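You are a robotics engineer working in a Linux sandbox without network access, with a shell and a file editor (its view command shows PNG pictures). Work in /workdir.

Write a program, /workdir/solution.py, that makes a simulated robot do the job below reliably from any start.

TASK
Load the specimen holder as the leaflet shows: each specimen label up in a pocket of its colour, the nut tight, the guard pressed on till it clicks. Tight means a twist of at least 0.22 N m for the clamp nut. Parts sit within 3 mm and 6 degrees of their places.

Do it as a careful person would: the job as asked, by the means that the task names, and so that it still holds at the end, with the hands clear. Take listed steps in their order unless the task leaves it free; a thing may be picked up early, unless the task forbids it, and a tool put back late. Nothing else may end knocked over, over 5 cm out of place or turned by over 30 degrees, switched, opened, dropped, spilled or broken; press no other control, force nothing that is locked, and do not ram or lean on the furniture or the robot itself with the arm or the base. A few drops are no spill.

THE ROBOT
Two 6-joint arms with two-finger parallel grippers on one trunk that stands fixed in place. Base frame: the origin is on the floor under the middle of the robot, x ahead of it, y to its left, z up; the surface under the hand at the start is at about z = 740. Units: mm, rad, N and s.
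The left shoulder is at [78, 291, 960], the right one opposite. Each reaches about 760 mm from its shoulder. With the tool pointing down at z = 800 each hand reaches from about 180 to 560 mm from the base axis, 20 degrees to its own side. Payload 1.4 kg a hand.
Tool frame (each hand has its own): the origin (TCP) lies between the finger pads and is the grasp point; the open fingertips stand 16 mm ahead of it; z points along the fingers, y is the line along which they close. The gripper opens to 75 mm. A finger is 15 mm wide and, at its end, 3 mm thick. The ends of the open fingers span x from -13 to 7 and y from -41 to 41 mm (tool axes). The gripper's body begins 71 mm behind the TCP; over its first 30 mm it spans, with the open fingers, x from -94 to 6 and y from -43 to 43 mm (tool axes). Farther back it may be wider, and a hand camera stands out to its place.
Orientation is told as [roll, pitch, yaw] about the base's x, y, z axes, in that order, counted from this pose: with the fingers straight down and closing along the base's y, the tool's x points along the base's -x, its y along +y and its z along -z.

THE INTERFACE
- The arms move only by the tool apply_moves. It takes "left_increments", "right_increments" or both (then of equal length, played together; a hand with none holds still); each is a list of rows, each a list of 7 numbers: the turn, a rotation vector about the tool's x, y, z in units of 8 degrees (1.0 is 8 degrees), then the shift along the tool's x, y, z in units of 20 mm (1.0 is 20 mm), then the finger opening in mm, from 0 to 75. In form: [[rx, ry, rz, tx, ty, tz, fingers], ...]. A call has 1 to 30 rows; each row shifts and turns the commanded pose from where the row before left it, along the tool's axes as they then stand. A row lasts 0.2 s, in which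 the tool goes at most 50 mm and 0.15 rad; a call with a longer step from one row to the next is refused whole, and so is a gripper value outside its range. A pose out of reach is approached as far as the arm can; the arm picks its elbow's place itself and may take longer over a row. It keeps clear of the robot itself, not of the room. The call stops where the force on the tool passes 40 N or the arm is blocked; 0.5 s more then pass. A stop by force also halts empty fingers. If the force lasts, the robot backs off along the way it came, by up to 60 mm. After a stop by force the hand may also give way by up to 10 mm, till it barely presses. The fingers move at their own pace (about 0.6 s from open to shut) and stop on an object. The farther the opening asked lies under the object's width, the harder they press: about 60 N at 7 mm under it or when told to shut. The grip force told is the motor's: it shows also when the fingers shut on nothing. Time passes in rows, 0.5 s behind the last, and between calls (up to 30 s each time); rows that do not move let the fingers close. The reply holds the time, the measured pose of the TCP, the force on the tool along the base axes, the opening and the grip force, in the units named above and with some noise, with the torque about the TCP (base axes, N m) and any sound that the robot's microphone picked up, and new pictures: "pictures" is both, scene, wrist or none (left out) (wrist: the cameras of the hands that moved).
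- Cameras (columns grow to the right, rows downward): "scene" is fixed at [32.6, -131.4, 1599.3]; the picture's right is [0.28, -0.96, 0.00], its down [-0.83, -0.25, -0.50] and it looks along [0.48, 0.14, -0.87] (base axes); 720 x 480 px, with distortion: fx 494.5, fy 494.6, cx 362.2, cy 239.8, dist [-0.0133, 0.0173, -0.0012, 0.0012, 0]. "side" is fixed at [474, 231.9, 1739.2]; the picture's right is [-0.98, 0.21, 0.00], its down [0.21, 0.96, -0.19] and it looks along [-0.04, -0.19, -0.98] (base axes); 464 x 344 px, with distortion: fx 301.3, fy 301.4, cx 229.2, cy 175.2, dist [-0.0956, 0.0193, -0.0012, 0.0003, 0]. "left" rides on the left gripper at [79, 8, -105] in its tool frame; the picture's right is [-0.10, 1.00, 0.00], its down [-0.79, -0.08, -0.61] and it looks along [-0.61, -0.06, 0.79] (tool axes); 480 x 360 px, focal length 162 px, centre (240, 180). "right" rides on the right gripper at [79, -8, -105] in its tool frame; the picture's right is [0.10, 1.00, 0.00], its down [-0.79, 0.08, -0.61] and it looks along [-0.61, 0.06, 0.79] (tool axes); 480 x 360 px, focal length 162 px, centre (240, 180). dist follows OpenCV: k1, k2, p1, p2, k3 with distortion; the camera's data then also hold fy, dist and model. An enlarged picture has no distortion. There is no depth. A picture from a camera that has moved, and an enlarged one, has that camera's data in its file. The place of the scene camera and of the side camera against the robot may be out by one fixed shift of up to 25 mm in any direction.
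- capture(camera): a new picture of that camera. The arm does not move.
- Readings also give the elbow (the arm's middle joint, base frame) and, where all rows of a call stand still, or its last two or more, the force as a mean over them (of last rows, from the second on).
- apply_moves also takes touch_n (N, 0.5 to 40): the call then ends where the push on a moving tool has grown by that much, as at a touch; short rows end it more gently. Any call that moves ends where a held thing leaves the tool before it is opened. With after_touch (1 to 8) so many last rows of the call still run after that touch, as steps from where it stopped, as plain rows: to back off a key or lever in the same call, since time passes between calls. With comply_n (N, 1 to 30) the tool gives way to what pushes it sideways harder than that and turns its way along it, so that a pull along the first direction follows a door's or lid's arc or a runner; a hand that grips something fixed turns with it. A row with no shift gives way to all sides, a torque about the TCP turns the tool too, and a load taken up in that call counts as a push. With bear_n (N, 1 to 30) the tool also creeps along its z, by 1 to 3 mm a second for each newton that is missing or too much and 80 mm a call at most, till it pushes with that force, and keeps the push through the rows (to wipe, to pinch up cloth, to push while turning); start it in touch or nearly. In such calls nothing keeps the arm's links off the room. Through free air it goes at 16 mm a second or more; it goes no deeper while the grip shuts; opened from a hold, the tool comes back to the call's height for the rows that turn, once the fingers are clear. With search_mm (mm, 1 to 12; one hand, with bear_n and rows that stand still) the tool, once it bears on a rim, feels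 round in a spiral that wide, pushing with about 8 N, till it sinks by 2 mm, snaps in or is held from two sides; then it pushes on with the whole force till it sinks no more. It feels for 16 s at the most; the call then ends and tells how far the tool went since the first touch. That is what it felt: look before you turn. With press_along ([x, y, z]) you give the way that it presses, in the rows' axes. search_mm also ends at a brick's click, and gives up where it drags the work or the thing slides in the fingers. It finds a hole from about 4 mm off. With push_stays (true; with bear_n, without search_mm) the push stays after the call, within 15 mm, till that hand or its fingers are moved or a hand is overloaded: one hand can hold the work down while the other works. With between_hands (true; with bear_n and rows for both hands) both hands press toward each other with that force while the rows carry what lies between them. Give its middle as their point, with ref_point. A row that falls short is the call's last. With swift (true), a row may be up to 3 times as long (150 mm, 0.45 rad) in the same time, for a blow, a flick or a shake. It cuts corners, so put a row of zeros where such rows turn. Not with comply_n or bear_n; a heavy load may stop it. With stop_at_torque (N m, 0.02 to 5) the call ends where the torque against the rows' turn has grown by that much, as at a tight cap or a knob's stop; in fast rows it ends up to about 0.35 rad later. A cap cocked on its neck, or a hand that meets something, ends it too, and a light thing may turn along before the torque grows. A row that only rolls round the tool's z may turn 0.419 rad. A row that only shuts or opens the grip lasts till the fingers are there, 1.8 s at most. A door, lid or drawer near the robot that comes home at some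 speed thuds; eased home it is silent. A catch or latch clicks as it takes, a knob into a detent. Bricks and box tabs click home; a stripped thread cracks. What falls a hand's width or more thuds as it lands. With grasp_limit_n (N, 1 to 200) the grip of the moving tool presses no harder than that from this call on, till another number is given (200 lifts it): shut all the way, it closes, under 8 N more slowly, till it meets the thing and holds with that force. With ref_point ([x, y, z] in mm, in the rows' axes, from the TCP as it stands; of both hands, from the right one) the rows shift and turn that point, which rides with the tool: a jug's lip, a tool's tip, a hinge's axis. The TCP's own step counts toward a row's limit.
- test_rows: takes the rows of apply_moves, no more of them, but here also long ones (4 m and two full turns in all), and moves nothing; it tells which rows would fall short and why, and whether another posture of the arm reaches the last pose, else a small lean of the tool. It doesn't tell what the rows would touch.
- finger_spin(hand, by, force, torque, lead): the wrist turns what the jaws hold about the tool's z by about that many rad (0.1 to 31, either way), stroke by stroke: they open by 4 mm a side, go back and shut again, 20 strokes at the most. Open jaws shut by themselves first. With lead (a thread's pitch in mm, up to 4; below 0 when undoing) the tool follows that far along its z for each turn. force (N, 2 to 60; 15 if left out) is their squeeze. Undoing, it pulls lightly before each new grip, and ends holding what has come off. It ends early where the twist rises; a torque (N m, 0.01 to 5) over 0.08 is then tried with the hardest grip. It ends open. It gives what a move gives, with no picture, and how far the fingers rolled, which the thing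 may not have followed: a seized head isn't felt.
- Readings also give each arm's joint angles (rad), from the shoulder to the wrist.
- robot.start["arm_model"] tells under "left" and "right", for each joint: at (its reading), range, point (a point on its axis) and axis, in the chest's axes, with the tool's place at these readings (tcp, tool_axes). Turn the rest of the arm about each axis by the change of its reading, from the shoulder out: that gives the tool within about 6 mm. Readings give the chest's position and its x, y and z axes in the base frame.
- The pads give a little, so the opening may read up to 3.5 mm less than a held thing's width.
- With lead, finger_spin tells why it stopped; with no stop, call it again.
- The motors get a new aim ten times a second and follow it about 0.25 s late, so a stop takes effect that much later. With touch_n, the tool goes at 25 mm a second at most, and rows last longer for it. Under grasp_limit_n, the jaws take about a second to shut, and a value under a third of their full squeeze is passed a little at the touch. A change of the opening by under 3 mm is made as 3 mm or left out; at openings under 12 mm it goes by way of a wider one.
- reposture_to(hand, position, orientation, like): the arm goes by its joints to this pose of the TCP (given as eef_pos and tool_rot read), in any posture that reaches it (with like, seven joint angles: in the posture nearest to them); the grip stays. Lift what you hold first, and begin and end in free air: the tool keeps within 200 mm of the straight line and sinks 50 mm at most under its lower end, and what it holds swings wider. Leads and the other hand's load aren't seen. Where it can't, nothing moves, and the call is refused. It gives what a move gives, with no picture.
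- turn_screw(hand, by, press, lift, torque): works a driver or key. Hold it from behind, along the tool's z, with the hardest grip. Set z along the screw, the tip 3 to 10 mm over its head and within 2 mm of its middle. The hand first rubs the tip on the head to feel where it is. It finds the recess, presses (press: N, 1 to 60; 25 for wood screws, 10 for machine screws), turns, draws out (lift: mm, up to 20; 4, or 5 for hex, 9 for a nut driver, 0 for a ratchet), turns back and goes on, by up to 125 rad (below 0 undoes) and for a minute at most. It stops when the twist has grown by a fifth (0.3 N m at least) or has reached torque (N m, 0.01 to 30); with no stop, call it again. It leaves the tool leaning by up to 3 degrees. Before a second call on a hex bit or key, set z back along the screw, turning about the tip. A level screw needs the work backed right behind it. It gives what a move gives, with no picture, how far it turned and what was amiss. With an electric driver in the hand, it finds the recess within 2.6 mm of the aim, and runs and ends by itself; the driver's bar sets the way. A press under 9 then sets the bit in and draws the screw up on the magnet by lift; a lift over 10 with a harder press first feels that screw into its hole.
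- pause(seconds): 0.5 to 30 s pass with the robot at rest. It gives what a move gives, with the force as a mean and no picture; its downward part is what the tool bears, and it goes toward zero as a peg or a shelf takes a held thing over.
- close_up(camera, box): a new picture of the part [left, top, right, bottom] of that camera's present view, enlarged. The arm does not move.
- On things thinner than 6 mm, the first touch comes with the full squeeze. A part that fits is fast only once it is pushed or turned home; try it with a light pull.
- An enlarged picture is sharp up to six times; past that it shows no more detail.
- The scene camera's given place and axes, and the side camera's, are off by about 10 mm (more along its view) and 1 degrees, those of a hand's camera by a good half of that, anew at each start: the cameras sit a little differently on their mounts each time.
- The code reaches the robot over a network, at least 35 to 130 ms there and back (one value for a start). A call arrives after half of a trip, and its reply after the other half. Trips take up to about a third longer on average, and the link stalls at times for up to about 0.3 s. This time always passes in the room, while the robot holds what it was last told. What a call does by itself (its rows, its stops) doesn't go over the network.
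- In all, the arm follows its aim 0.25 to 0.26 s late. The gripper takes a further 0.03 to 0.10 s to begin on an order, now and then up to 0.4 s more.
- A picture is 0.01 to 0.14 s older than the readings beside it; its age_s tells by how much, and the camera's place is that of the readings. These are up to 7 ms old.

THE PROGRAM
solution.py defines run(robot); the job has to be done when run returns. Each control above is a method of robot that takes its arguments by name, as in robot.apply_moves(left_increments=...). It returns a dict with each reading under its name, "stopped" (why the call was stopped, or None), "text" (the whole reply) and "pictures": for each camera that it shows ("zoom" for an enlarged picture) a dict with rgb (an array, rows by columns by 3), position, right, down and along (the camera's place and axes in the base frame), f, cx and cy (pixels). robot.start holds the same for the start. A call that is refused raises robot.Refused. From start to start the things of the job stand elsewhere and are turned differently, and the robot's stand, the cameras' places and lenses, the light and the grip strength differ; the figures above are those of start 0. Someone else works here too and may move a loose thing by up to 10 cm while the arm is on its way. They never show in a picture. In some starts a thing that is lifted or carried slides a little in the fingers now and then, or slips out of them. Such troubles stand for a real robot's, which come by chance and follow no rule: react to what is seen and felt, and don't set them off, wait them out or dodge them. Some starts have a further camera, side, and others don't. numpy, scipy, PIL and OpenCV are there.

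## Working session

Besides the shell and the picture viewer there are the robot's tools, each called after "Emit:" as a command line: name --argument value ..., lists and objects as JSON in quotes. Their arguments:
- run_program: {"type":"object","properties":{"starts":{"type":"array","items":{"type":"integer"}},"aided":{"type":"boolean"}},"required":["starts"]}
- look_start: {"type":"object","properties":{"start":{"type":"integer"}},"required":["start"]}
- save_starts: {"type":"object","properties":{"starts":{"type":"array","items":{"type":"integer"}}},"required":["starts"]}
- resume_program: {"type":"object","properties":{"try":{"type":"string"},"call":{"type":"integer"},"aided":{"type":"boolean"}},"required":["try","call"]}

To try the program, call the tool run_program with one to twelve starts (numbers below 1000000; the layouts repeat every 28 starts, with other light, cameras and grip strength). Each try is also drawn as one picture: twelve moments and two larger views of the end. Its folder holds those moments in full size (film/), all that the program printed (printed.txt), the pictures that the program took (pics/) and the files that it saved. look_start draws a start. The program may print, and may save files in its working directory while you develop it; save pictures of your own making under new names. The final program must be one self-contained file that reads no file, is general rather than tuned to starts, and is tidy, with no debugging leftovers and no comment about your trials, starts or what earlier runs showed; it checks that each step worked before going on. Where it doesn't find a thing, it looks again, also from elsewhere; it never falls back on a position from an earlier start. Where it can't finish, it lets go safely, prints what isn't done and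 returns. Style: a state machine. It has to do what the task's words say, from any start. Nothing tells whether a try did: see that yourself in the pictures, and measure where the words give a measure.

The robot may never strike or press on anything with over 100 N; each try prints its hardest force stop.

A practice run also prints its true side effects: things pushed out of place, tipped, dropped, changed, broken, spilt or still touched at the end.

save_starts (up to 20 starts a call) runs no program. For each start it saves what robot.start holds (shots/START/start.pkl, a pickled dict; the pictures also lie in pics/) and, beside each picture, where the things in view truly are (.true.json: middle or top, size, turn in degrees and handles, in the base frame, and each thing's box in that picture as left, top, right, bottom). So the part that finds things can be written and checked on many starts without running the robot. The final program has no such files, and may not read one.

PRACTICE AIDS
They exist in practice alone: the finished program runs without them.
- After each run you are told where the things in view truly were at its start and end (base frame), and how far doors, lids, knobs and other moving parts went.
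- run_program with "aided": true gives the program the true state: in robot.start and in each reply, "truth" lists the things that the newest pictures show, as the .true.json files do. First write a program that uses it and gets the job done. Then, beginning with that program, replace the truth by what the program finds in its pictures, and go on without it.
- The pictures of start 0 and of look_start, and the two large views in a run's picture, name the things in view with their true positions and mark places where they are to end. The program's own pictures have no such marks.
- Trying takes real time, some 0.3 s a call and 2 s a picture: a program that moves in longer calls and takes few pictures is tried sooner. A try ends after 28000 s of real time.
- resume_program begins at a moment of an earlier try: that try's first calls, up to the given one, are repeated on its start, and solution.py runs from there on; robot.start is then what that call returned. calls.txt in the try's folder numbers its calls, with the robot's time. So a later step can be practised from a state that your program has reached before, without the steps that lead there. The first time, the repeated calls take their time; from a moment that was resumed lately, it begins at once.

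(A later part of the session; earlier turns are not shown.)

```bash
cd /workdir; cat src/i_hands.py src/h_plan.py
```

```text
# ----------------------------------------------------------------------------
# What the hands do
# ----------------------------------------------------------------------------

class Hands:
    def __init__(self, world):
        self.world = world

    def held_by(self, arm):
        return next((part for part in self.world.parts if part.parent is arm), None)

    def travel(self, arm, goal):
        arm.follow(Room(self.world).way(arm, within_reach(arm, goal), self.held_by(arm)))

    def step(self, arm, goal, pace=10.0):
        arm.follow(line(arm, arm.tool(), within_reach(arm, goal, 0.02), pace))

    def lift(self, arm, height):
        self.step(arm, shifted(arm.tool(), height * UP))

    def park(self, arm):
        home = tool_pose(arm.chain.points[0] * [1, 1, 0] + [190, 0, 1000], 0.0, 0.0)
        if norm(arm.tool()[:3, 3] - home[:3, 3]) > 40:
            self.travel(arm, home)

    def make_way_for(self, arm):
        for other in self.world.arms.values():
            if other is not arm:
                self.park(other)

    def middle(self):
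        places = [part.pose()[:3, 3] for part in self.world.known()]
        return np.mean(places, 0) if places else np.array([450.0, 0.0, TABLE])

    def scan_from_above(self, enlarged=False):
        """Searches the pictures of the fixed cameras, with both arms out of the way."""
        self.make_way_for(None)
        for camera in self.world.cameras.values():
            if camera.arm is None:
                self.world.search(self.world.look(camera))
                for offset in ([-60, -170, 0], [60, 170, 0]) if enlarged else ():
                    self.world.search(self.world.look(camera, self.middle() + offset + circle(260, 0)))

    def scan_with(self, arm, reach=300.0, pan=0.0, tilt=0.0):
        """Searches the table with a hand's camera, held high."""
        self.make_way_for(arm)
        foot, camera = arm.chain.points[0] * [1, 1, 0], self.world.cameras[arm.hand]
        bearing = heading(self.middle() - foot)
        self.travel(arm, tool_pose(foot + [reach * np.cos(bearing), reach * np.sin(bearing), 940], bearing + pan, tilt))
        view = self.world.look(camera)
        if not camera.calibrated and not self.held_by(arm):
            camera.calibrated = self.world.calibrate(arm)
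        self.world.search(self.world.masked(view))

    def scan_near(self, arm):
        """Searches round about where the hand is."""
        self.travel(arm, pose(arm.tool()[:3, :3], [*arm.tool()[:2, 3], TABLE + 130]))
        self.world.search(self.world.look(self.world.cameras[arm.hand]))

    def observe(self, arm, parts, margin=12.0, others=()):
        """Takes a picture, enlarged on these parts, and returns which of them and of the others it shows.
        The first part tells where its whole stack is; the others lie under it."""
        if arm.stretched():
            arm.read(self.world.robot.pause(seconds=1.0))
        view = self.world.look(self.world.cameras[arm.hand], np.vstack([part.hull(margin) for part in parts]))
        seen = [part for part in parts if self.world.measure(view, part, part.bottom if part is parts[0] else part)]
        found = parts[0] in seen
        return seen + [part for part in others if self.world.measure(view, part, None if found else part.bottom)]

    def check_grip(self, arm, width):
        if not width - 5 < arm.opening < width + 3:
            raise Trouble(f"the {arm.hand} fingers stand at {arm.opening:.0f} mm, not at {width:.0f}")

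    def approach(self, arm, part, place, over):
        """Brings the tool down to a pose by a part, given as a function; it aims from so many mm over that pose."""
        self.make_way_for(arm)
        for go, lift, margin in ((self.travel, over + 40, 35.0), (self.step, over, 12.0)):
            go(arm, shifted(place(), lift * UP))
            if not self.observe(arm, [part], margin):
                self.world.lose(part)
                raise Trouble(f"the {part.name} is not where it was")
        self.descend(arm, part, place(), over)

    def descend(self, arm, part, goal, over):
        arm.settle(within_reach(arm, shifted(goal, over * UP), 0.02), GRASP_POINT, across=3.0, upward=6.0, turn=0.05)
        self.step(arm, goal, 6.0)
        if arm.settle(within_reach(arm, goal, 0.02), GRASP_POINT, across=1.5, upward=2.0, turn=0.035)[2] < -6:
            raise Trouble(f"the hand cannot get down to the {part.name}")

    def reach_for(self, part, move):
        """Brings the open fingers round a part."""
        width, tips = move.grip
        move.arm.jaws = width + SPARE_OPENING
        self.approach(move.arm, part, lambda: hold_pose(part.pose(), move.grip, move.tilt, move.azimuth),
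                      min(high for _, _, high in part.kind.solids if high > tips) - tips + 8)

    def drag(self, arm, part, poses):
        """Sets the nearly closed fingers into a pocket and draws the disc through these poses."""
        arm.jaws = 1.0
        self.approach(arm, part, lambda: part.pose() @ poses[0], 14.0)
        arm.press(8.0)
        poses = [arm.tool()] + [within_reach(arm, part.pose() @ T, 0.0) for T in poses[1:]]
        arm.push_along([q for A, B in zip(poses, poses[1:]) for q in line(arm, A, B, 5.0)], 8.0)
        self.world.lose(part, (arm.tool() - poses[0])[:3, 3])
        arm.press(0)
        self.lift(arm, 30.0)

    def grasp(self, arm, part, grip):
        def squeezed(T):
            middle = carry(T, [0, 0, grip[1] + 8])
            return shifted(turned(T, swing(T[:3, 2], unit(T[:3, 2] * [1, 0, 1])), middle), [0, -middle[1], 0])

        before = arm.tool()
        arm.grip(0)
        self.check_grip(arm, grip[0])
        if part.parent is None:
            self.world.cleared.append(part.hull())
        moved = 0.7 * np.abs(twist(inv(part.pose()) @ arm.tool() @ inv(before) @ part.pose()))
        self.world.attach(part, arm, np.hypot([0.012, 0.012, 0.03, 0.6, 0.6, 0.6], moved), squeezed)
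        part.grip, arm.load = grip, part.kind.weight

    def best_turn(self, part, target):
        """The turn about its own axis with which the held part is best put at the target."""
        room, hand = Room(self.world), hand_points(part.grip[0] + 10)
        turns = [standing(0, 0, 0, yaw) for yaw in ([0.0, np.pi] if part.kind.period else AZIMUTHS)]
        for slack in (0.0, 4.0):
            strains = [room.strain(part.parent, target @ turn @ inv(part.place.value), hand, slack) for turn in turns]
            if np.isfinite(strains).any():
                return turns[np.argmin(strains)]
        raise Trouble(f"the {part.name} cannot be put there as it is held")

    def bring(self, part, target, heights, marks):
        """Brings the held part over a target, which is given as a function, and aims it by the marks that lie there.
        Tells whether the part itself was seen in the fingers."""
        arm, seen = part.parent, []

        def goal(lift):
            return shifted(target(), lift * UP) @ inv(part.place.value)

        for go, lift in zip((self.travel, self.step), heights):
            go(arm, goal(lift))
            self.check_grip(arm, part.grip[0])
            wanted = marks[:1] + [part] * (part not in seen)
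            seen += self.observe(arm, wanted, others=marks[1:]) if wanted else []
            if marks and not set(marks) & set(seen):
                self.world.lose(marks[-1])
                raise Trouble(f"the {marks[0].name} is not where it was")
        arm.settle(within_reach(arm, goal(heights[-1]), 0.02), part.place.value[:3, 3], upward=2.5)
        return part in seen

    def bear_down(self, part, target, force=0.0, via=()):
        """Leads the held part to the target and adds a push. Returns where the part stays, from the target."""
        arm, path = part.parent, []
        poses = [arm.tool()] + [within_reach(arm, T @ inv(part.place.value), 0.0) for T in (*via, target)]
        for A, B in zip(poses, poses[1:]):
            path += line(arm, A, B, 3.0)
        aims, _ = arm.aims_for(path)
        push = arm.give(path[-1], -force * UP)
        arm.send(aims + [aims[-1] + share * push for share in ((0.35, 0.7, 1, 1, 1) if force else (1, 1))])
        self.check_grip(arm, part.grip[0])
        return (part.pose() - target)[:3, 3]

    def feel_in(self, part, mouth, play, taps):
        """Taps the held part down, each time at the likeliest place left, until it sinks below the mouth."""
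        places = box(*[np.arange(-5, 5.1, 0.5)] * 2, [0.0])
        catches = np.exp(-(norm(places[:, None] - places, axis=2) / play) ** 2 / 2)
        chance, via, drift = (1 + (norm(places, axis=1) / 2.5) ** 2) ** -3, [], np.zeros(3)
        for _ in range(taps):
            place = places[np.argmax(catches @ chance)]
            above = shifted(mouth, place - drift + 4 * UP)
            stays = self.bear_down(part, shifted(above, -12 * UP), via=via + [above])
            if stays[2] < 4.5:
                return
            tried = (part.pose() - mouth)[:3, 3] * [1, 1, 0]
            chance *= 1 - 0.9 * np.exp(-(norm(places - tried, axis=1) / (1.2 * play)) ** 4)
            via, drift = [shifted(mouth, tried + 4 * UP)], np.clip(drift + 0.4 * (tried - place), -3, 3)
        raise Trouble(f"the {part.name} does not go in")

    def open_fingers(self, arm, width):
        arm.load = 0.0
        arm.press(0)
        arm.grip(width + 14)
        arm.resync()

    def let_go(self, part, base, place=None):
        """Opens the fingers. The part comes to rest on the base at that place, or on the table right below."""
        arm = part.parent
        sigmas = [0.012, 0.012, 0.02, 1.0, 1.0, 1.0] if base else [0.002, 0.002, 0.02, 1.2, 1.2, 0.4]
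        self.world.attach(part, base, sigmas, lambda T: standing(*(place or (T[0, 3], T[1, 3], TABLE)), yaw_of(T)))
        self.open_fingers(arm, part.grip[0])

    def withdraw(self, arm, part):
        self.lift(arm, part.kind.height - part.grip[1] + 20)


# ----------------------------------------------------------------------------
# Planning: how to hold a part, and how to get there
# ----------------------------------------------------------------------------

TILTS, AZIMUTHS = rad(np.r_[-35:45:5, 45:71:2.5]), rad(np.arange(0, 360, 10))
PLATFORM_FRONT, PLATFORM_BOTTOM, PLATFORM_TOP = 135.0, 850.0, 905.0
PLATFORM_GAP = 41.0     # the robot lets the gripper come no nearer to its platform
LOADED_HOLDER = [(DISC_RADIUS, 0, 50), (21, 50, 76), (12, 76, 97)]
UNDER_THE_HANDS = np.array([[200.0, -40, TABLE], [200, 40, TABLE], [300, 0, TABLE]])
SPARE_OPENING = 18.0
FLIP_TILTS = rad([-35, 52.5])   # of the two grips, a quarter turn each, with which a nut is turned over
Stroke = namedtuple("Stroke", "worth arm tilt azimuths")


def hand_points(opening):
    """Points all over the hand, in the tool's frame, and the room that each needs."""
    share = np.linspace(0, 1, 5)
    blend = np.stack([1 - share, share], 1)
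    skin = np.abs(box(*[share - 0.5] * 3)).max(1) > 0.49
    weights = np.kron(np.kron(blend, blend), blend)[skin]
    points = np.vstack([weights @ piece for piece in hand_pieces(opening)])
    return points, 1.0 + 0.06 * (16 - points[:, 2])


def hold_pose(place, grip, tilt, azimuth):
    """The tool's pose for holding a part that has this pose. The tilt counts from the part's axis."""
    T = tool_pose(np.zeros(3), azimuth, tilt)
    height = grip[1] + 5 * np.cos(tilt) + max(7 * np.sin(tilt), -4 * np.sin(tilt))
    T = shifted(T, height * UP - T[:3, :3] @ GRASP_POINT)
    return pose(rotm(swing(UP, place[:3, 2])), place[:3, 3]) @ T


def within_reach(arm, T, margin=0.06):
    """The pose, drawn back toward the arm's foot as far as it takes."""
    inward = unit((arm.chain.points[0] - T[:3, 3]) * [1, 1, 0])
    for distance in np.arange(0, 200, 4.0):
        if arm.solve(shifted(T, distance * inward), margin) is not None:
            return shifted(T, distance * inward)
    raise Trouble(f"the {arm.hand} arm cannot get near that place")


def joints_for(arm, poses):
    return [arm.solve(within_reach(arm, T, 0.0), -1.0) for T in poses]


class Area:
    """The convex area round some points, seen from above."""

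    def __init__(self, points):
        corners = cv2.convexHull(np.vstack(points)[:, :2].astype(np.float32))[:, 0].astype(float)
        sides = np.roll(corners, -1, 0) - corners
        self.normals = sides[:, ::-1] * [1, -1] / norm(sides, axis=1)[:, None]
        self.offsets = (corners * self.normals).sum(1)

    def outside(self, points):
        return (points[:, :2] @ self.normals.T - self.offsets).max(1)


class Room:
    """The known obstacles. Beyond the area that the parts take up there may be unknown ones, or no table."""

    def __init__(self, world, without=(), loaded=False):
        parts = [part for part in world.known() if not part.held]
        self.things = [(inv(part.pose()), part.name == "plate", part.kind.solids)
                       for part in parts if part not in without]
        for plate in world.all("plate"):
            pins = [plate.pose() @ standing(*place) for place in circle(PIN_OFFSET, 0.0, count=4)]
            pins = pins[plate.pin_votes.argmax()::2] if plate.sure else pins
            self.things += [(inv(T), False, [(5, 0, PIN_TOP)]) for T in pins]
            self.things += [(inv(plate.pose()), False, LOADED_HOLDER)] if loaded else []
        taken = [part.hull() for part in parts if part.sure] + world.cleared
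        self.table_top, self.free_air = Area(taken or [UNDER_THE_HANDS]), Area(taken + [UNDER_THE_HANDS])

    def keep_free(self, T, radius):
        self.things.append((inv(T), False, [(radius, 0, 0)]))

    def gaps(self, points):
        """How far each point is from the table, the robot's platform and the parts."""
        gaps = np.minimum(points[:, 2] - TABLE, np.maximum(points[:, 0] - PLATFORM_FRONT, points[:, 2] - PLATFORM_TOP))
        low, high = points.min(0) - 150, points.max(0) + 150
        for back, square, solids in self.things:
            centre = -back[:3, 3] @ back[:3, :3]
            if (centre > low).all() and (centre < high).all():
                x, y, z = carry(back, points).T
                across = np.maximum(np.abs(x), np.abs(y)) if square else np.hypot(x, y)
                for radius, _, top in solids:
                    gaps = np.minimum(gaps, np.maximum(across - radius, z - top))
        return gaps

    def strain(self, arm, T, hand, slack=0.0):
        """How awkward a pose of the tool is; infinite if it is out of reach or blocked."""
        q = arm.solve(T, 0.03 - 0.005 * slack)
        if q is None:
            return np.inf
        points, needed = carry(T, hand[0]), hand[1]
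        x, _, z = points[hand[0][:, 0] < 20].T
        gaps = self.gaps(points) + slack
        spare = gaps - needed
        to_platform = np.hypot(x - PLATFORM_FRONT, z - z.clip(PLATFORM_BOTTOM, PLATFORM_TOP)).min()
        if (gaps < 0.2 * needed).any() or to_platform < PLATFORM_GAP:
            return np.inf
        stray = self.free_air.outside(points[::3]) - 18 - 92 * np.clip((points[::3, 2] - TABLE - 95) / 30, 0, 1)
        tilt = np.arccos(np.clip(-T[2, 2], -1, 1))
        return (((tilt - rad(10)) / rad(22)) ** 2 + (q[5] / rad(70)) ** 2
                + 5 * np.exp(-arm.chain.margin(q) / 0.12) + (max(0.8 - q[2], 0) / 0.14) ** 2
                + 4 * np.exp(-(spare + 2 * np.maximum(4 - needed, 0) * 2).min() / 5) + (max(stray.max(), 0) / 10) ** 2)

    def strains(self, arm, place, grip, slack=0.0):
        """The strain of holding a part at this pose, for each tilt and azimuth."""
        hand, way = hand_points(grip[0] + SPARE_OPENING), place[:3, 3] - arm.chain.points[0]
        table = np.full((len(TILTS), len(AZIMUTHS)), np.inf)
        if norm(way[:2]) < 790:
            for k in np.flatnonzero(np.abs(wrap(AZIMUTHS - heading(way))) < rad(95)):
                poses = [hold_pose(place, grip, tilt, AZIMUTHS[k]) for tilt in TILTS]
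                table[:, k] = [self.strain(arm, T, hand, slack) for T in poses]
        return table

    def stroke(self, arm, place, grip):
        """The best way for this arm's hand to go round a part, clockwise, with the elbow well bent."""
        hand, bearing = hand_points(grip[0] + 14), heading(place[:3, 3] - arm.chain.points[0])
        azimuths, best = bearing + rad(np.arange(98, -99, -7)), Stroke(-np.inf, arm, 0.0, [])
        for tilt in rad(np.arange(0, 56, 5)):
            poses = [hold_pose(place, grip, tilt, azimuth) for azimuth in azimuths]
            strains = np.array([self.strain(arm, T, hand) for T in poses])
            for k in np.flatnonzero(np.isfinite(strains)):
                strains[k] += (max(1.1 - arm.solve(poses[k])[2], 0) / 0.12) ** 2
            awkward = strains > min(strains.min(), 30) + 5
            usable = (np.cumsum(awkward) == np.cumsum(awkward)[strains.argmin()]) & ~awkward
            if usable.sum() > 2 and usable.sum() - strains[usable].mean() > best.worth:
                best = Stroke(usable.sum() - strains[usable].mean(), arm, tilt, azimuths[usable])
        return best

    def free_places(self, radius, near, count):
        """Places on the table, among the parts, with room for a part of this radius; those by the given point first."""
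        places = np.append(GROUND[::6, ::6].reshape(-1, 2), np.full((GROUND[::6, ::6].size // 2, 1), TABLE), 1)
        spare = radius / 6 - self.table_top.outside(places)
        for back, square, solids in self.things:
            offsets, size = np.abs(carry(back, places))[:, :2], solids[0][0]
            gap = norm((offsets - size).clip(0), axis=1) if square else norm(offsets, axis=1) - size
            spare = np.minimum(spare, gap - 12)
        spare = np.minimum(spare, places[:, 0] - 230 + radius) - radius
        chosen = []
        for i in np.argsort(norm(places[:, :2] - near[:2], axis=1) - 2 * np.minimum(spare, 20)):
            if spare[i] > 0 and len(chosen) < count and all(norm(places[i] - other) > 55 for other in chosen):
                chosen.append(places[i])
        return chosen

    def way(self, arm, goal, held=None):
        """Joint angles that lead up, across and down to the goal, as low as is safe."""
        points = hand_points(max(arm.opening, arm.jaws))[0][::2]
        if held:
            points = np.vstack([points, carry(inv(arm.tool()), held.hull())])
        start = arm.tool()
        for level in np.arange(min(start[2, 3], goal[2, 3]), 1100, 15.0):
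            ends = [within_reach(arm, shifted(T, (level - T[2, 3]) * UP)) if level > T[2, 3] else T
                    for T in (start, goal)]
            across = line(arm, *ends, 30.0)
            swept = np.vstack([carry(arm.tool(q), points) for q in across])
            if self.gaps(swept).min() > 16 and (swept[self.free_air.outside(swept) > 50, 2] > TABLE + 115).all():
                up, down = line(arm, start, ends[0], 20.0), line(arm, ends[1], goal, 20.0)
                return up + up[-1:] + across[1:] + down[:1] * (len(down) > 1) + down
        raise Trouble(f"there is no free way for the {arm.hand} arm")


def line(arm, A, B, pace):
    """Joint angles that take the tool from one pose to another along a straight line."""
    first, last = arm.solve(A, -1.0), arm.solve(B)
    if first is None or last is None:
        raise Trouble(f"that place is out of the {arm.hand} arm's reach")
    count = int(np.ceil(max(norm(B[:3, 3] - A[:3, 3]), 260 * np.abs(last - first).max()) / pace))
    path = [first]
    for s in (np.arange(count) + 1) / max(count, 1):
        eased = first + s * (last - first)
        q = arm.solve(pose(arm.tool(eased)[:3, :3], (1 - s) * A[:3, 3] + s * B[:3, 3]))
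        path.append(eased if q is None else q)
    return path


class Move:
    """One way to carry a part: with which arm, grip and tilt, from which azimuth, from which pose to which,
    and whether that is to its "seat", to a "rest" on the table or onto its "rim"."""

    def __init__(self, cost, arm=None, grip=None, tilt=0.0, azimuth=0.0, source=None, target=None, to="seat"):
        self.cost, self.arm, self.grip, self.tilt, self.azimuth = cost, arm, grip, tilt, azimuth
        self.source, self.target, self.to = source, target, to


class Planner:
    """Plans the moves of one part. With loaded, it counts the finished holder among the obstacles to come;
    the parts given as gone are not among them."""

    def __init__(self, world, part, loaded=False, gone=()):
        self.part, self.source, self.arms, self.tables = part, part.pose(), list(world.arms.values()), {}
        self.before, self.after = Room(world), Room(world, [part, *gone], loaded)
        self.ways, self.slack = [(arm, grip) for arm in self.arms for grip in part.kind.grips], 0.0
        if np.isinf(self.picking(self.source)) and part.name != "disc":
            self.slack, self.tables = 5.0, {}

    def table(self, arm, grip, T):
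        key = arm.hand, grip, tuple(T[:3, 3])
        if key not in self.tables:
            room, slack = (self.before, self.slack) if T is self.source else (self.after, 0.0)
            table = room.strains(arm, T, grip, slack)
            for move in self.part.failed_moves:
                if move.arm is arm and norm((move.source - T)[:3, 3]) < 12:
                    apart = np.hypot((TILTS[:, None] - move.tilt) / 0.25, wrap(AZIMUTHS - move.azimuth) / 0.6)
                    table += 6 * np.exp(-apart ** 2)
            self.tables[key] = table + 2.0 * self.part.kind.grips.index(grip)
        return self.tables[key]

    def picking(self, T):
        return min(self.table(arm, grip, T).min() for arm, grip in self.ways)

    def hemmed_in(self):
        """Whether the part will be much harder to take than it is now."""
        later = min(self.after.strains(arm, self.source, grip).min() for arm, grip in self.ways)
        return later > self.picking(self.source) + 6

    def direct(self, source, target, to="seat"):
        """The best single move. A round part may be turned at will, the disc only by half turns."""
        best, turn = Move(np.inf), (yaw_of(target) - yaw_of(source)) / AZIMUTHS[1]
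        poor_view = (np.maximum(TILTS[:, None] - rad(35), 0) / rad(5)) ** 2
        for arm, grip in self.ways:
            picking = self.table(arm, grip, source)
            if np.isfinite(picking).any():
                placing = self.table(arm, grip, target)
                if self.part.kind.period:
                    placing = np.minimum(placing, np.roll(placing, len(AZIMUTHS) // 2, 1))
                    placing = np.maximum(*[np.roll(placing, -int(np.floor(turn + up)), 1) for up in (0.01, 0.99)])
                else:
                    placing = placing.min(1, keepdims=True)
                total = picking + (1.5 * placing + poor_view if to == "seat" else 0.6 * placing)
                i, k = np.unravel_index(total.argmin(), total.shape)
                if total[i, k] < best.cost:
                    best = Move(total[i, k], arm, grip, TILTS[i], AZIMUTHS[k], source, target, to)
        return best

    def relay(self, onward, best):
        """The best move to a free place, counting the cost of going on from there, if it beats the given one."""
        middle = np.array([400.0, 0.0, 0.0])
        radius, yaws = self.part.kind.radius, AZIMUTHS[:18] if self.part.kind.period else [0.0]
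        for near, count in ((middle, 4), (self.source[:3, 3] * 0.7 + middle * 0.3, 3)):
            for place, yaw in product(self.after.free_places(radius, near, count), yaws):
                stop = standing(*place, yaw_of(self.source) + yaw)
                first = self.direct(self.source, stop, "rest")
                if first.cost < best.cost:
                    first.cost += onward(stop)
                    best = min(best, first, key=lambda move: move.cost)
        return best

    def plan(self, seats, detour):
        """The best move to one of the seats or, if that saves more than the cost of a detour, to a free place."""
        if self.part.kind is UPTURNED_NUT:
            return self.relay(lambda stop: detour + self.flip(stop).cost, self.flip(self.source))
        best = min((self.direct(self.source, seat) for seat in seats), key=lambda move: move.cost)
        if best.cost < self.picking(self.source) + detour + 1:
            return best
        return self.relay(lambda stop: detour + min(self.direct(stop, seat).cost for seat in seats), best)

    def flip(self, T):
        """The best move that takes an upturned nut from this pose on the table and stands it on its rim."""
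        moves, (first, second) = [Move(np.inf)], FLIP_TILTS
        for (arm, grip), azimuth in product(self.ways, AZIMUTHS) if T[2, 3] < TABLE + 4 else ():
            hand, axis = hand_points(grip[0] + SPARE_OPENING), np.array([np.sin(azimuth), -np.cos(azimuth), 0.0])
            on_rim = shifted(turned(T, np.pi / 2 * axis, T[:3, 3] + 7 * UP), 13.5 * UP)
            poses = [hold_pose(T, grip, tilt, azimuth) for tilt in (first, 0.0, second, second - np.pi / 2)]
            cost = max(self.after.strain(arm, hold, hand) for hold in poses + [on_rim @ inv(T) @ poses[0]])
            moves.append(Move(cost, arm, grip, first, azimuth, T, on_rim, "rim"))
        return min(moves, key=lambda move: move.cost)

    def drags(self, arm, first, inward, rolls, slack):
        """The ways to draw the disc inward from a first place of the fingertips: each one's worth, and its poses."""
        hand, rim = hand_points(0.0), self.source[:3, 3] + circle(DISC_RADIUS, 5.5)
        for angle, roll in product(rad([0, -20, 20, -40, 40]), rad(rolls)):
            way, poses, worst = rotm(angle * UP) @ inward, [], 0.0
            for length in np.arange(0, 101, 10.0):
                tip = first + length * way
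                bearing = heading(tip - arm.chain.points[0])
                choices = [hold_pose(standing(*tip), (0, 8), tilt, bearing) @ standing(0, 0, 0, roll)
                           for tilt in TILTS[-16:]]
                strains = [self.after.strain(arm, T, hand, slack) for T in choices]
                if not np.isfinite(strains).any() or length and self.after.gaps(rim + length * way).min() < 5:
                    break
                poses, worst = poses + [inv(self.source) @ choices[np.argmin(strains)]], max(worst, min(strains))
                if length:
                    yield length * np.cos(angle) / (5 + worst), poses

    def drag(self):
        """The arm, and its poses in the disc's frame, with which closed fingers best draw the disc nearer by a pocket.
        No poses if there is no way. The farther the hand is rolled, the farther it reaches, but the worse it hooks."""
        centre = self.source[:3, 3]
        arm = min(self.arms, key=lambda arm: norm((arm.chain.points[0] - centre)[:2]))
        inward = unit((arm.chain.points[0] - centre) * [1, 1, 0])
        pocket = max((carry(self.source, [*place, 0]) for _, place in POCKETS), key=lambda place: place @ inward)
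        drags = (list(self.drags(arm, pocket + 8 * inward, inward, [0, -25, 25, -50, 50], 0.0))
                 or list(self.drags(arm, pocket + 10 * inward, inward, [-50, 50, -65, 65, -80, 80], 5.0)))
        return arm, max(drags, key=lambda drag: drag[0], default=(0.0, []))[1]
```

```bash
cd /workdir; cat exp.py exp2.py dev/drop.py dev/hooks.py dev/watch.py
```

```text
def run(robot):
    dev_run(robot)
def run(robot):
    def tweak(job):
        job.outdated=False; w=job.world; job.tidied=True
        for arm in w.arms.values():
            arm.read(robot.pause(seconds=0.5)); arm.resync()
        w.arms['left'].jaws=1.0
        w.lose(w.one('disc')); job.state=job.search
        dropper([],'disc')(job)
    dev_run(robot,limit=700,resume='/workdir/runs/045_start1011/ck0013.pkl',tweak=tweak)
# development only: deliberate drops to practise the recovery
def dropper(drops,until):
    def tweak(job):
        old=Hands.bring
        def bring(self,part,target,heights,marks):
            if drops and drops[0][0]==part.name and marks:
                _,r,az=drops.pop(0); arm=part.parent; c=self.world.one('plate').pose()[:3,3]
                a=heading(arm.chain.points[0]-c)+rad(az); off=r*np.array([np.cos(a),np.sin(a),0])
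                self.travel(arm,shifted(target(),off+heights[0]*UP)@inv(part.place.value))
                print('DROP',part.name,r,az,part.pose()[:3,3]); arm.grip(part.grip[0]+8); arm.grip(0)
                raise Trouble('dropped on purpose')
            return old(self,part,target,heights,marks)
        Hands.bring=bring
        oc=Job.check
        def check(self):
            nxt=oc(self)
            return None if self.part.name==until and not drops else nxt
        check.__name__='check'; Job.check=check
    return tweak
# development only: recording, overlays, truth comparison
import pickle as _pk, os as _os, traceback as _tb
np.set_printoptions(precision=1, suppress=True, linewidth=200)
_NAME={'loading plate':'plate','holder disc':'disc','black specimen':'black','green specimen':'green','red specimen':'red','pressure plate':'pressure plate','clamp nut':'nut','thread guard':'guard'}
class Recorder:
    def __init__(s,robot):
        s.robot,s.start,s.Refused,s.log,s.n,s.truth,s.t=robot,robot.start,robot.Refused,[],0,[],0
        s.keep('start',{},robot.start)
    def keep(s,name,k,r):
        c=dict(r); c['pictures']={n:dict(p,rgb=cv2.imencode('.png',np.asarray(p['rgb'],np.uint8))[1]) for n,p in (r.get('pictures') or {}).items()}
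        s.log.append((name,k,c)); s.t=r.get('t',s.t)
        if r.get('truth'): s.truth=r['truth']
        if 'stop_at_torque' in k: s.lastM=r[[x for x in k if x.endswith('increments')][0][:-10]+'wrist_torque'][2]
        if name!='start':
            for key in ('sound','heard','sounds'):
                if r.get(key): print(f'  [{s.n}] {key}:',r[key])
            if r.get('stopped'): print(f'  [{s.n}] stopped:',r['stopped'][:90])
            for l in r.get('text','').split('\n'):
                if 'out of reach' in l: print(f'  [{s.n}] short:',l[-110:])
    def __getattr__(s,name):
        def call(**k):
            s.n+=1; r=getattr(s.robot,name)(**k); s.keep(name,k,r); return r
        return call
    def save(s):
        _pk.dump(s.log,open('rec.pkl','wb'))
_D={'fits':[],'view':None,'n':0,'robot':None,'save':True}
def _flush():
    v=_D['view']
    if v is not None and _D['save']:
        k=1.5 if v.width<600 else 1.0
        im=np.ascontiguousarray((255*(v.rgb[:,:,::-1]/255.)**0.7).astype(np.uint8))
        cs=cv2.findContours(v.hidden.copy(),cv2.RETR_LIST,cv2.CHAIN_APPROX_NONE)[0]; cv2.drawContours(im,cs,-1,(255,120,0),1)
        im=cv2.resize(im,None,fx=k,fy=k,interpolation=cv2.INTER_CUBIC)
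        for f,took in _D['fits']:
            if f.count<10: continue
            rows,uv,normal=f.lay_out(); sh=v.shows(uv); rows,uv,normal=rows[sh],uv[sh],normal[sh]
            if len(rows)<2: continue
            pl,st=f.candidates(rows,uv,normal,3)
            for p,ok in zip(uv,((np.abs(pl)<1.5)&(st>0)).any(1)):
                cv2.circle(im,tuple(np.rint(((p.clip(-999,1999)+0.5)*k-0.5)*8).astype(int)),9,((255,255,0) if ok else (255,0,255)) if took else ((0,200,255) if ok else (0,0,255)),-1,cv2.LINE_AA,3)
        if v.camera.arm: im=np.ascontiguousarray(im[::-1,::-1])
        cv2.putText(im,f"{_D['n']} {v.camera.name}",(4,16),0,0.55,(0,255,255),2)
        cv2.imwrite(f"o{_D['n']:03d}.jpg",im,[cv2.IMWRITE_JPEG_QUALITY,88])
    _D['view'],_D['fits']=None,[]
def _wrap(cls,name):
    def deco(f):
        old=getattr(cls,name); setattr(cls,name,lambda self,*a,**k: f(old,self,*a,**k))
    return deco
@_wrap(World,'look')
def _(old,self,*a,**k):
    _flush(); v=old(self,*a,**k); _D['view'],_D['n']=v,self.robot.n; return v
@_wrap(World,'take')
def _(old,self,view,predict,unknowns,fit,size,period=2*np.pi,trial=False):
    if not trial: _D['fits'].append((fit,True)); _D['took']=fit
    r=old(self,view,predict,unknowns,fit,size,period,trial)
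    if trial: _D['chi']=r
    return r
@_wrap(Fit,'refine')
def _(old,self,*a,**k):
    _D['last']=self; return old(self,*a,**k)
@_wrap(World,'measure')
def _(old,self,view,part,*a,**k):
    T0=inv(view.camera.pose())@part.pose(); _D['last']=None; ok=old(self,view,part,*a,**k); f=_D['took'] if ok else _D['last']
    if not ok and f is not None: _D['fits'].append((f,False))
    d=view.T[:3,:3]@((inv(view.camera.pose())@part.pose())[:3,3]-T0[:3,3])
    print(f"  [{_D['n']}] {part.name}{'(held)' if part.held else ''}{'(up)' if part.kind is UPTURNED_NUT else ''}: "+(f"sup {f.support:.2f} n {f.count} " if f is not None else '')+(f"chi {_D['chi']:.0f} moved {d}" if ok else 'NOT FOUND'))
    return ok
@_wrap(World,'calibrate')
def _(old,self,arm):
    m=self.cameras[arm.hand].mount; p=m.value.copy(); ok=old(self,arm)
    if not ok: _D['fits'].append((_D['last'],False))
    print(f"  [{_D['n']}] fingers {arm.hand} sup {_D['last'].support:.2f} mount {m.value[:3,3]} turn {np.degrees(rotv(p[:3,:3].T@m.value[:3,:3]))}")
    return ok
def report(world):
    best=world.known()
    for p in world.parts:
        T=p.pose(); print(f"PART {p.name} {T[:3,3]} yaw {np.degrees(yaw_of(T)):.1f} seen {len(p.sightings)}{'' if p in best else ' (spare)'}")
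    print('pins',[p.pin_votes.round(2).tolist() for p in world.parts if p.name=='plate'],'missing',world.missing())

def _off(arm,goal,point):
    T=arm.tool(); return f"{carry(T,point)-carry(goal,point)} {np.degrees(norm(rotv(T[:3,:3]@goal[:3,:3].T))):.1f}deg"
@_wrap(Arm,'settle')
def _(old,self,goal,point,*a,**k):
    n=self.robot.n; b=_off(self,goal,point); r=old(self,goal,point,*a,**k)
    print(f"  [{self.robot.n}] settle {b}"+(f" -> {_off(self,goal,point)} in {self.robot.n-n}" if self.robot.n>n else '')); return r
@_wrap(Hands,'reach_for')
def _(old,self,part,move):
    print(f"PICK {part.name} {part.pose()[:2,3]} {move.arm.hand} grip {move.grip} tilt {np.degrees(move.tilt):.0f} az {np.degrees(move.azimuth):.0f} cost {move.cost:.1f} final {move.to=='seat'} t {self.world.robot.t:.0f}")
    old(self,part,move)
@_wrap(Hands,'drag')
def _(old,self,arm,part,poses):
    print(f"PICK drag {part.pose()[:2,3]} {arm.hand} {len(poses)} poses tilt {np.degrees(np.arccos(-poses[0][2,2])):.0f}"); old(self,arm,part,poses)
@_wrap(Hands,'bear_down')
def _(old,self,part,target,*a,**k):
    r=old(self,part,target,*a,**k); D=inv(target)@part.pose()
    print(f"  [{self.world.robot.n}] pressed {a}: off {part.pose()[:3,3]-target[:3,3]} lean {np.degrees(lean_of(D)):.1f} F {part.parent.force()}"); return r
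@_wrap(Arm,'press')
def _(old,self,force):
    z=self.tool()[2,3]; old(self,force)
    if force: print(f"  [{self.robot.n}] press {force}: dz {self.tool()[2,3]-z:.1f} F {self.force()}")
class _Saver(_pk.Pickler):
    def persistent_id(s,o):
        if isinstance(o,Recorder): return ('robot',)
        if isinstance(o,Kind): return ('kind',([k for k,v in KINDS.items() if v is o]+['up'])[0])
        if isinstance(o,type) and globals().get(o.__name__) is o and o.__name__!='Rotation': return ('class',o.__name__)
        if isinstance(o,View): return ('lens',[n for n,c in _D['job'].world.cameras.items() if c.lens is o][0])
        if isinstance(o,dict) and o.get('pictures'): return ('reply',{k:v for k,v in o.items() if k!='pictures'})
def _checkpoint(job,name):
    if not _D['save']: return
    st=job.state; job.state=name
    with open(f"ck{job.world.robot.n:04d}.pkl",'wb') as f: _Saver(f).dump(job)
    job.state=st
def _restore(path,r):
    f=open(path,'rb'); start=_pk.load(open(_os.path.dirname(path)+'/start.pkl','rb')); _pk.dump(start,open('start.pkl','wb'))
    class L(_pk.Unpickler):
        def persistent_load(s,p): return {'robot':lambda:r,'kind':lambda:KINDS.get(p[1],UPTURNED_NUT),'class':lambda:globals()[p[1]],'lens':lambda:View(start['pictures'][p[1]]),'reply':lambda:p[1]}[p[0]]()
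    job=L(f).load(); hasattr(job.move,'final') and setattr(job.move,'to','seat' if job.move.final else 'rest'); job.state=getattr(job,job.state); r.n=int(path[-8:-4]); return job
def _trace(name):
    old=getattr(Job,name)
    def state(self):
        r=self.world.robot
        if name in CHECKPOINTS: _checkpoint(self,name)
        if name not in QUIET: print(f"== {name} [{r.n}] t {r.t:.0f}")
        _n0=len(self.twists)
        try: nxt=old(self)
        except Trouble: raise
        except Exception: print('EXC',_tb.format_exc()[-900:].replace('\n','\n  ')); raise
        if name=='search' and nxt.__name__=='take_stock' and self.arm is None: report(self.world)
        if name=='turn_nut': print(f"  [{r.n}] stroke turns {self.turns:.2f} z {self.part.place.value[2,3]:.1f} twists {self.twists[_n0:]} last {r.lastM}")
        if name=='reach_nut': print(f"  stroke tilt {np.degrees(self.stroke.tilt):.0f} az {np.degrees(self.stroke.azimuths[[0,-1]])}")
        if name=='check': print('  seated',self.part.name,self.part.place.value[:3,3]-self.seat.place,np.degrees(lean_of(self.part.place.value)).round(1))
        return nxt
    state.__name__=name; setattr(Job,name,state)
CHECKPOINTS=('choose','place'); QUIET=('take_stock','choose','plan','pick','place','check','insert','turn_nut','swing_back','push_home','release')
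for _n,_f in list(vars(Job).items()):
    if callable(_f) and _f.__code__.co_argcount==1 and _n not in('run','marks','open_seats') and not _n.startswith('_'): _trace(_n)
def dev_run(robot,limit=2400,resume=None,tweak=None):
    import sys,io
    dog=_watchdog(limit); r=_D['robot']=Recorder(robot); t0=time.process_time(); out=sys.stdout; log=sys.stdout=io.StringIO()
    try:
        if resume: job=_restore(resume,r)
        else:
            job=Job(r)
            if _D['save']: _pk.dump({'pictures':{k:dict(v) for k,v in robot.start['pictures'].items()}},open('start.pkl','wb'))
        _D['job']=job
        if tweak: tweak(job)
        job.run()
    except BaseException: print('CRASH',_tb.format_exc()[-1200:])
    finally:
        sys.stdout=out; dog.cancel(); _flush(); r.save(); text=log.getvalue(); open('log.txt','w').write(text)
        if 'CRASH' in text: print(text[text.index('CRASH'):])
        print('\n'.join([l for l in text.split('\n') if l[:1].isalpha() and not l.startswith(('PICK','PART','pins','STROKE','CRASH'))][-14:]))
        print(f'calls {r.n} t {r.t:.0f} cpu {time.process_time()-t0:.0f}')
import time
import threading as _th, ctypes as _ct
class Watchdog(BaseException):
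    pass
def _watchdog(limit):
    main=_th.current_thread().ident
    t=_th.Timer(limit,lambda: _ct.pythonapi.PyThreadState_SetAsyncExc(_ct.c_ulong(main),_ct.py_object(Watchdog))); t.daemon=True; t.start()
    return t
```

```bash
cd /workdir; grep -h "pressed (2.0,)" runs/*/log.txt | sed 's/.*off \[\(.*\)\] lean.*/\1/' | awk '{print $3}' | sort -n | tr '\n' ' '; echo; ls runs | tail -30; grep -l "final False" runs/04*/log.txt runs/03*/log.txt
```

```text
-2. -1.4 -1.3 -1.2 -1. -0.8 -0.6 -0.6 -0.5 -0.4 -0.4 -0.2 -0.1 -0.1 -0. 0.2 0.3 0.3 0.3 0.4 0.6 0.7 0.7 0.7 0.8 0.9 1. 1.1 1.1 1.1 1.2 1.2 1.3 1.3 1.3 1.4 1.5 1.5 1.7 1.8 1.8 1.9 2. 2. 2.2 2.3 2.5 2.5 3. 4.2 5.3 5.6 20.8 
036_start13
036_start14
036_start15
037_start100
037_start19
037_start203
037_start57
038_start20
038_start21
038_start22
038_start23
039_start57
040_start57
041_start24
041_start25
041_start26
041_start27
042_start1008
042_start1009
042_start1010
042_start1011
042_start1012
042_start1013
043_start1011
045_start1011
045_start44
045_start51
046_start1011
047_start1011
048_start1011
runs/040_start57/log.txt
runs/045_start1011/log.txt
runs/045_start44/log.txt
runs/045_start51/log.txt
runs/048_start1011/log.txt
runs/030_start0/log.txt
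runs/030_start17/log.txt
runs/030_start3/log.txt
runs/030_start4/log.txt
runs/034_start10/log.txt
runs/034_start7/log.txt
runs/034_start8/log.txt
runs/035_start11/log.txt
runs/035_start9/log.txt
runs/036_start13/log.txt
runs/036_start14/log.txt
runs/036_start15/log.txt
runs/037_start100/log.txt
runs/037_start203/log.txt
```

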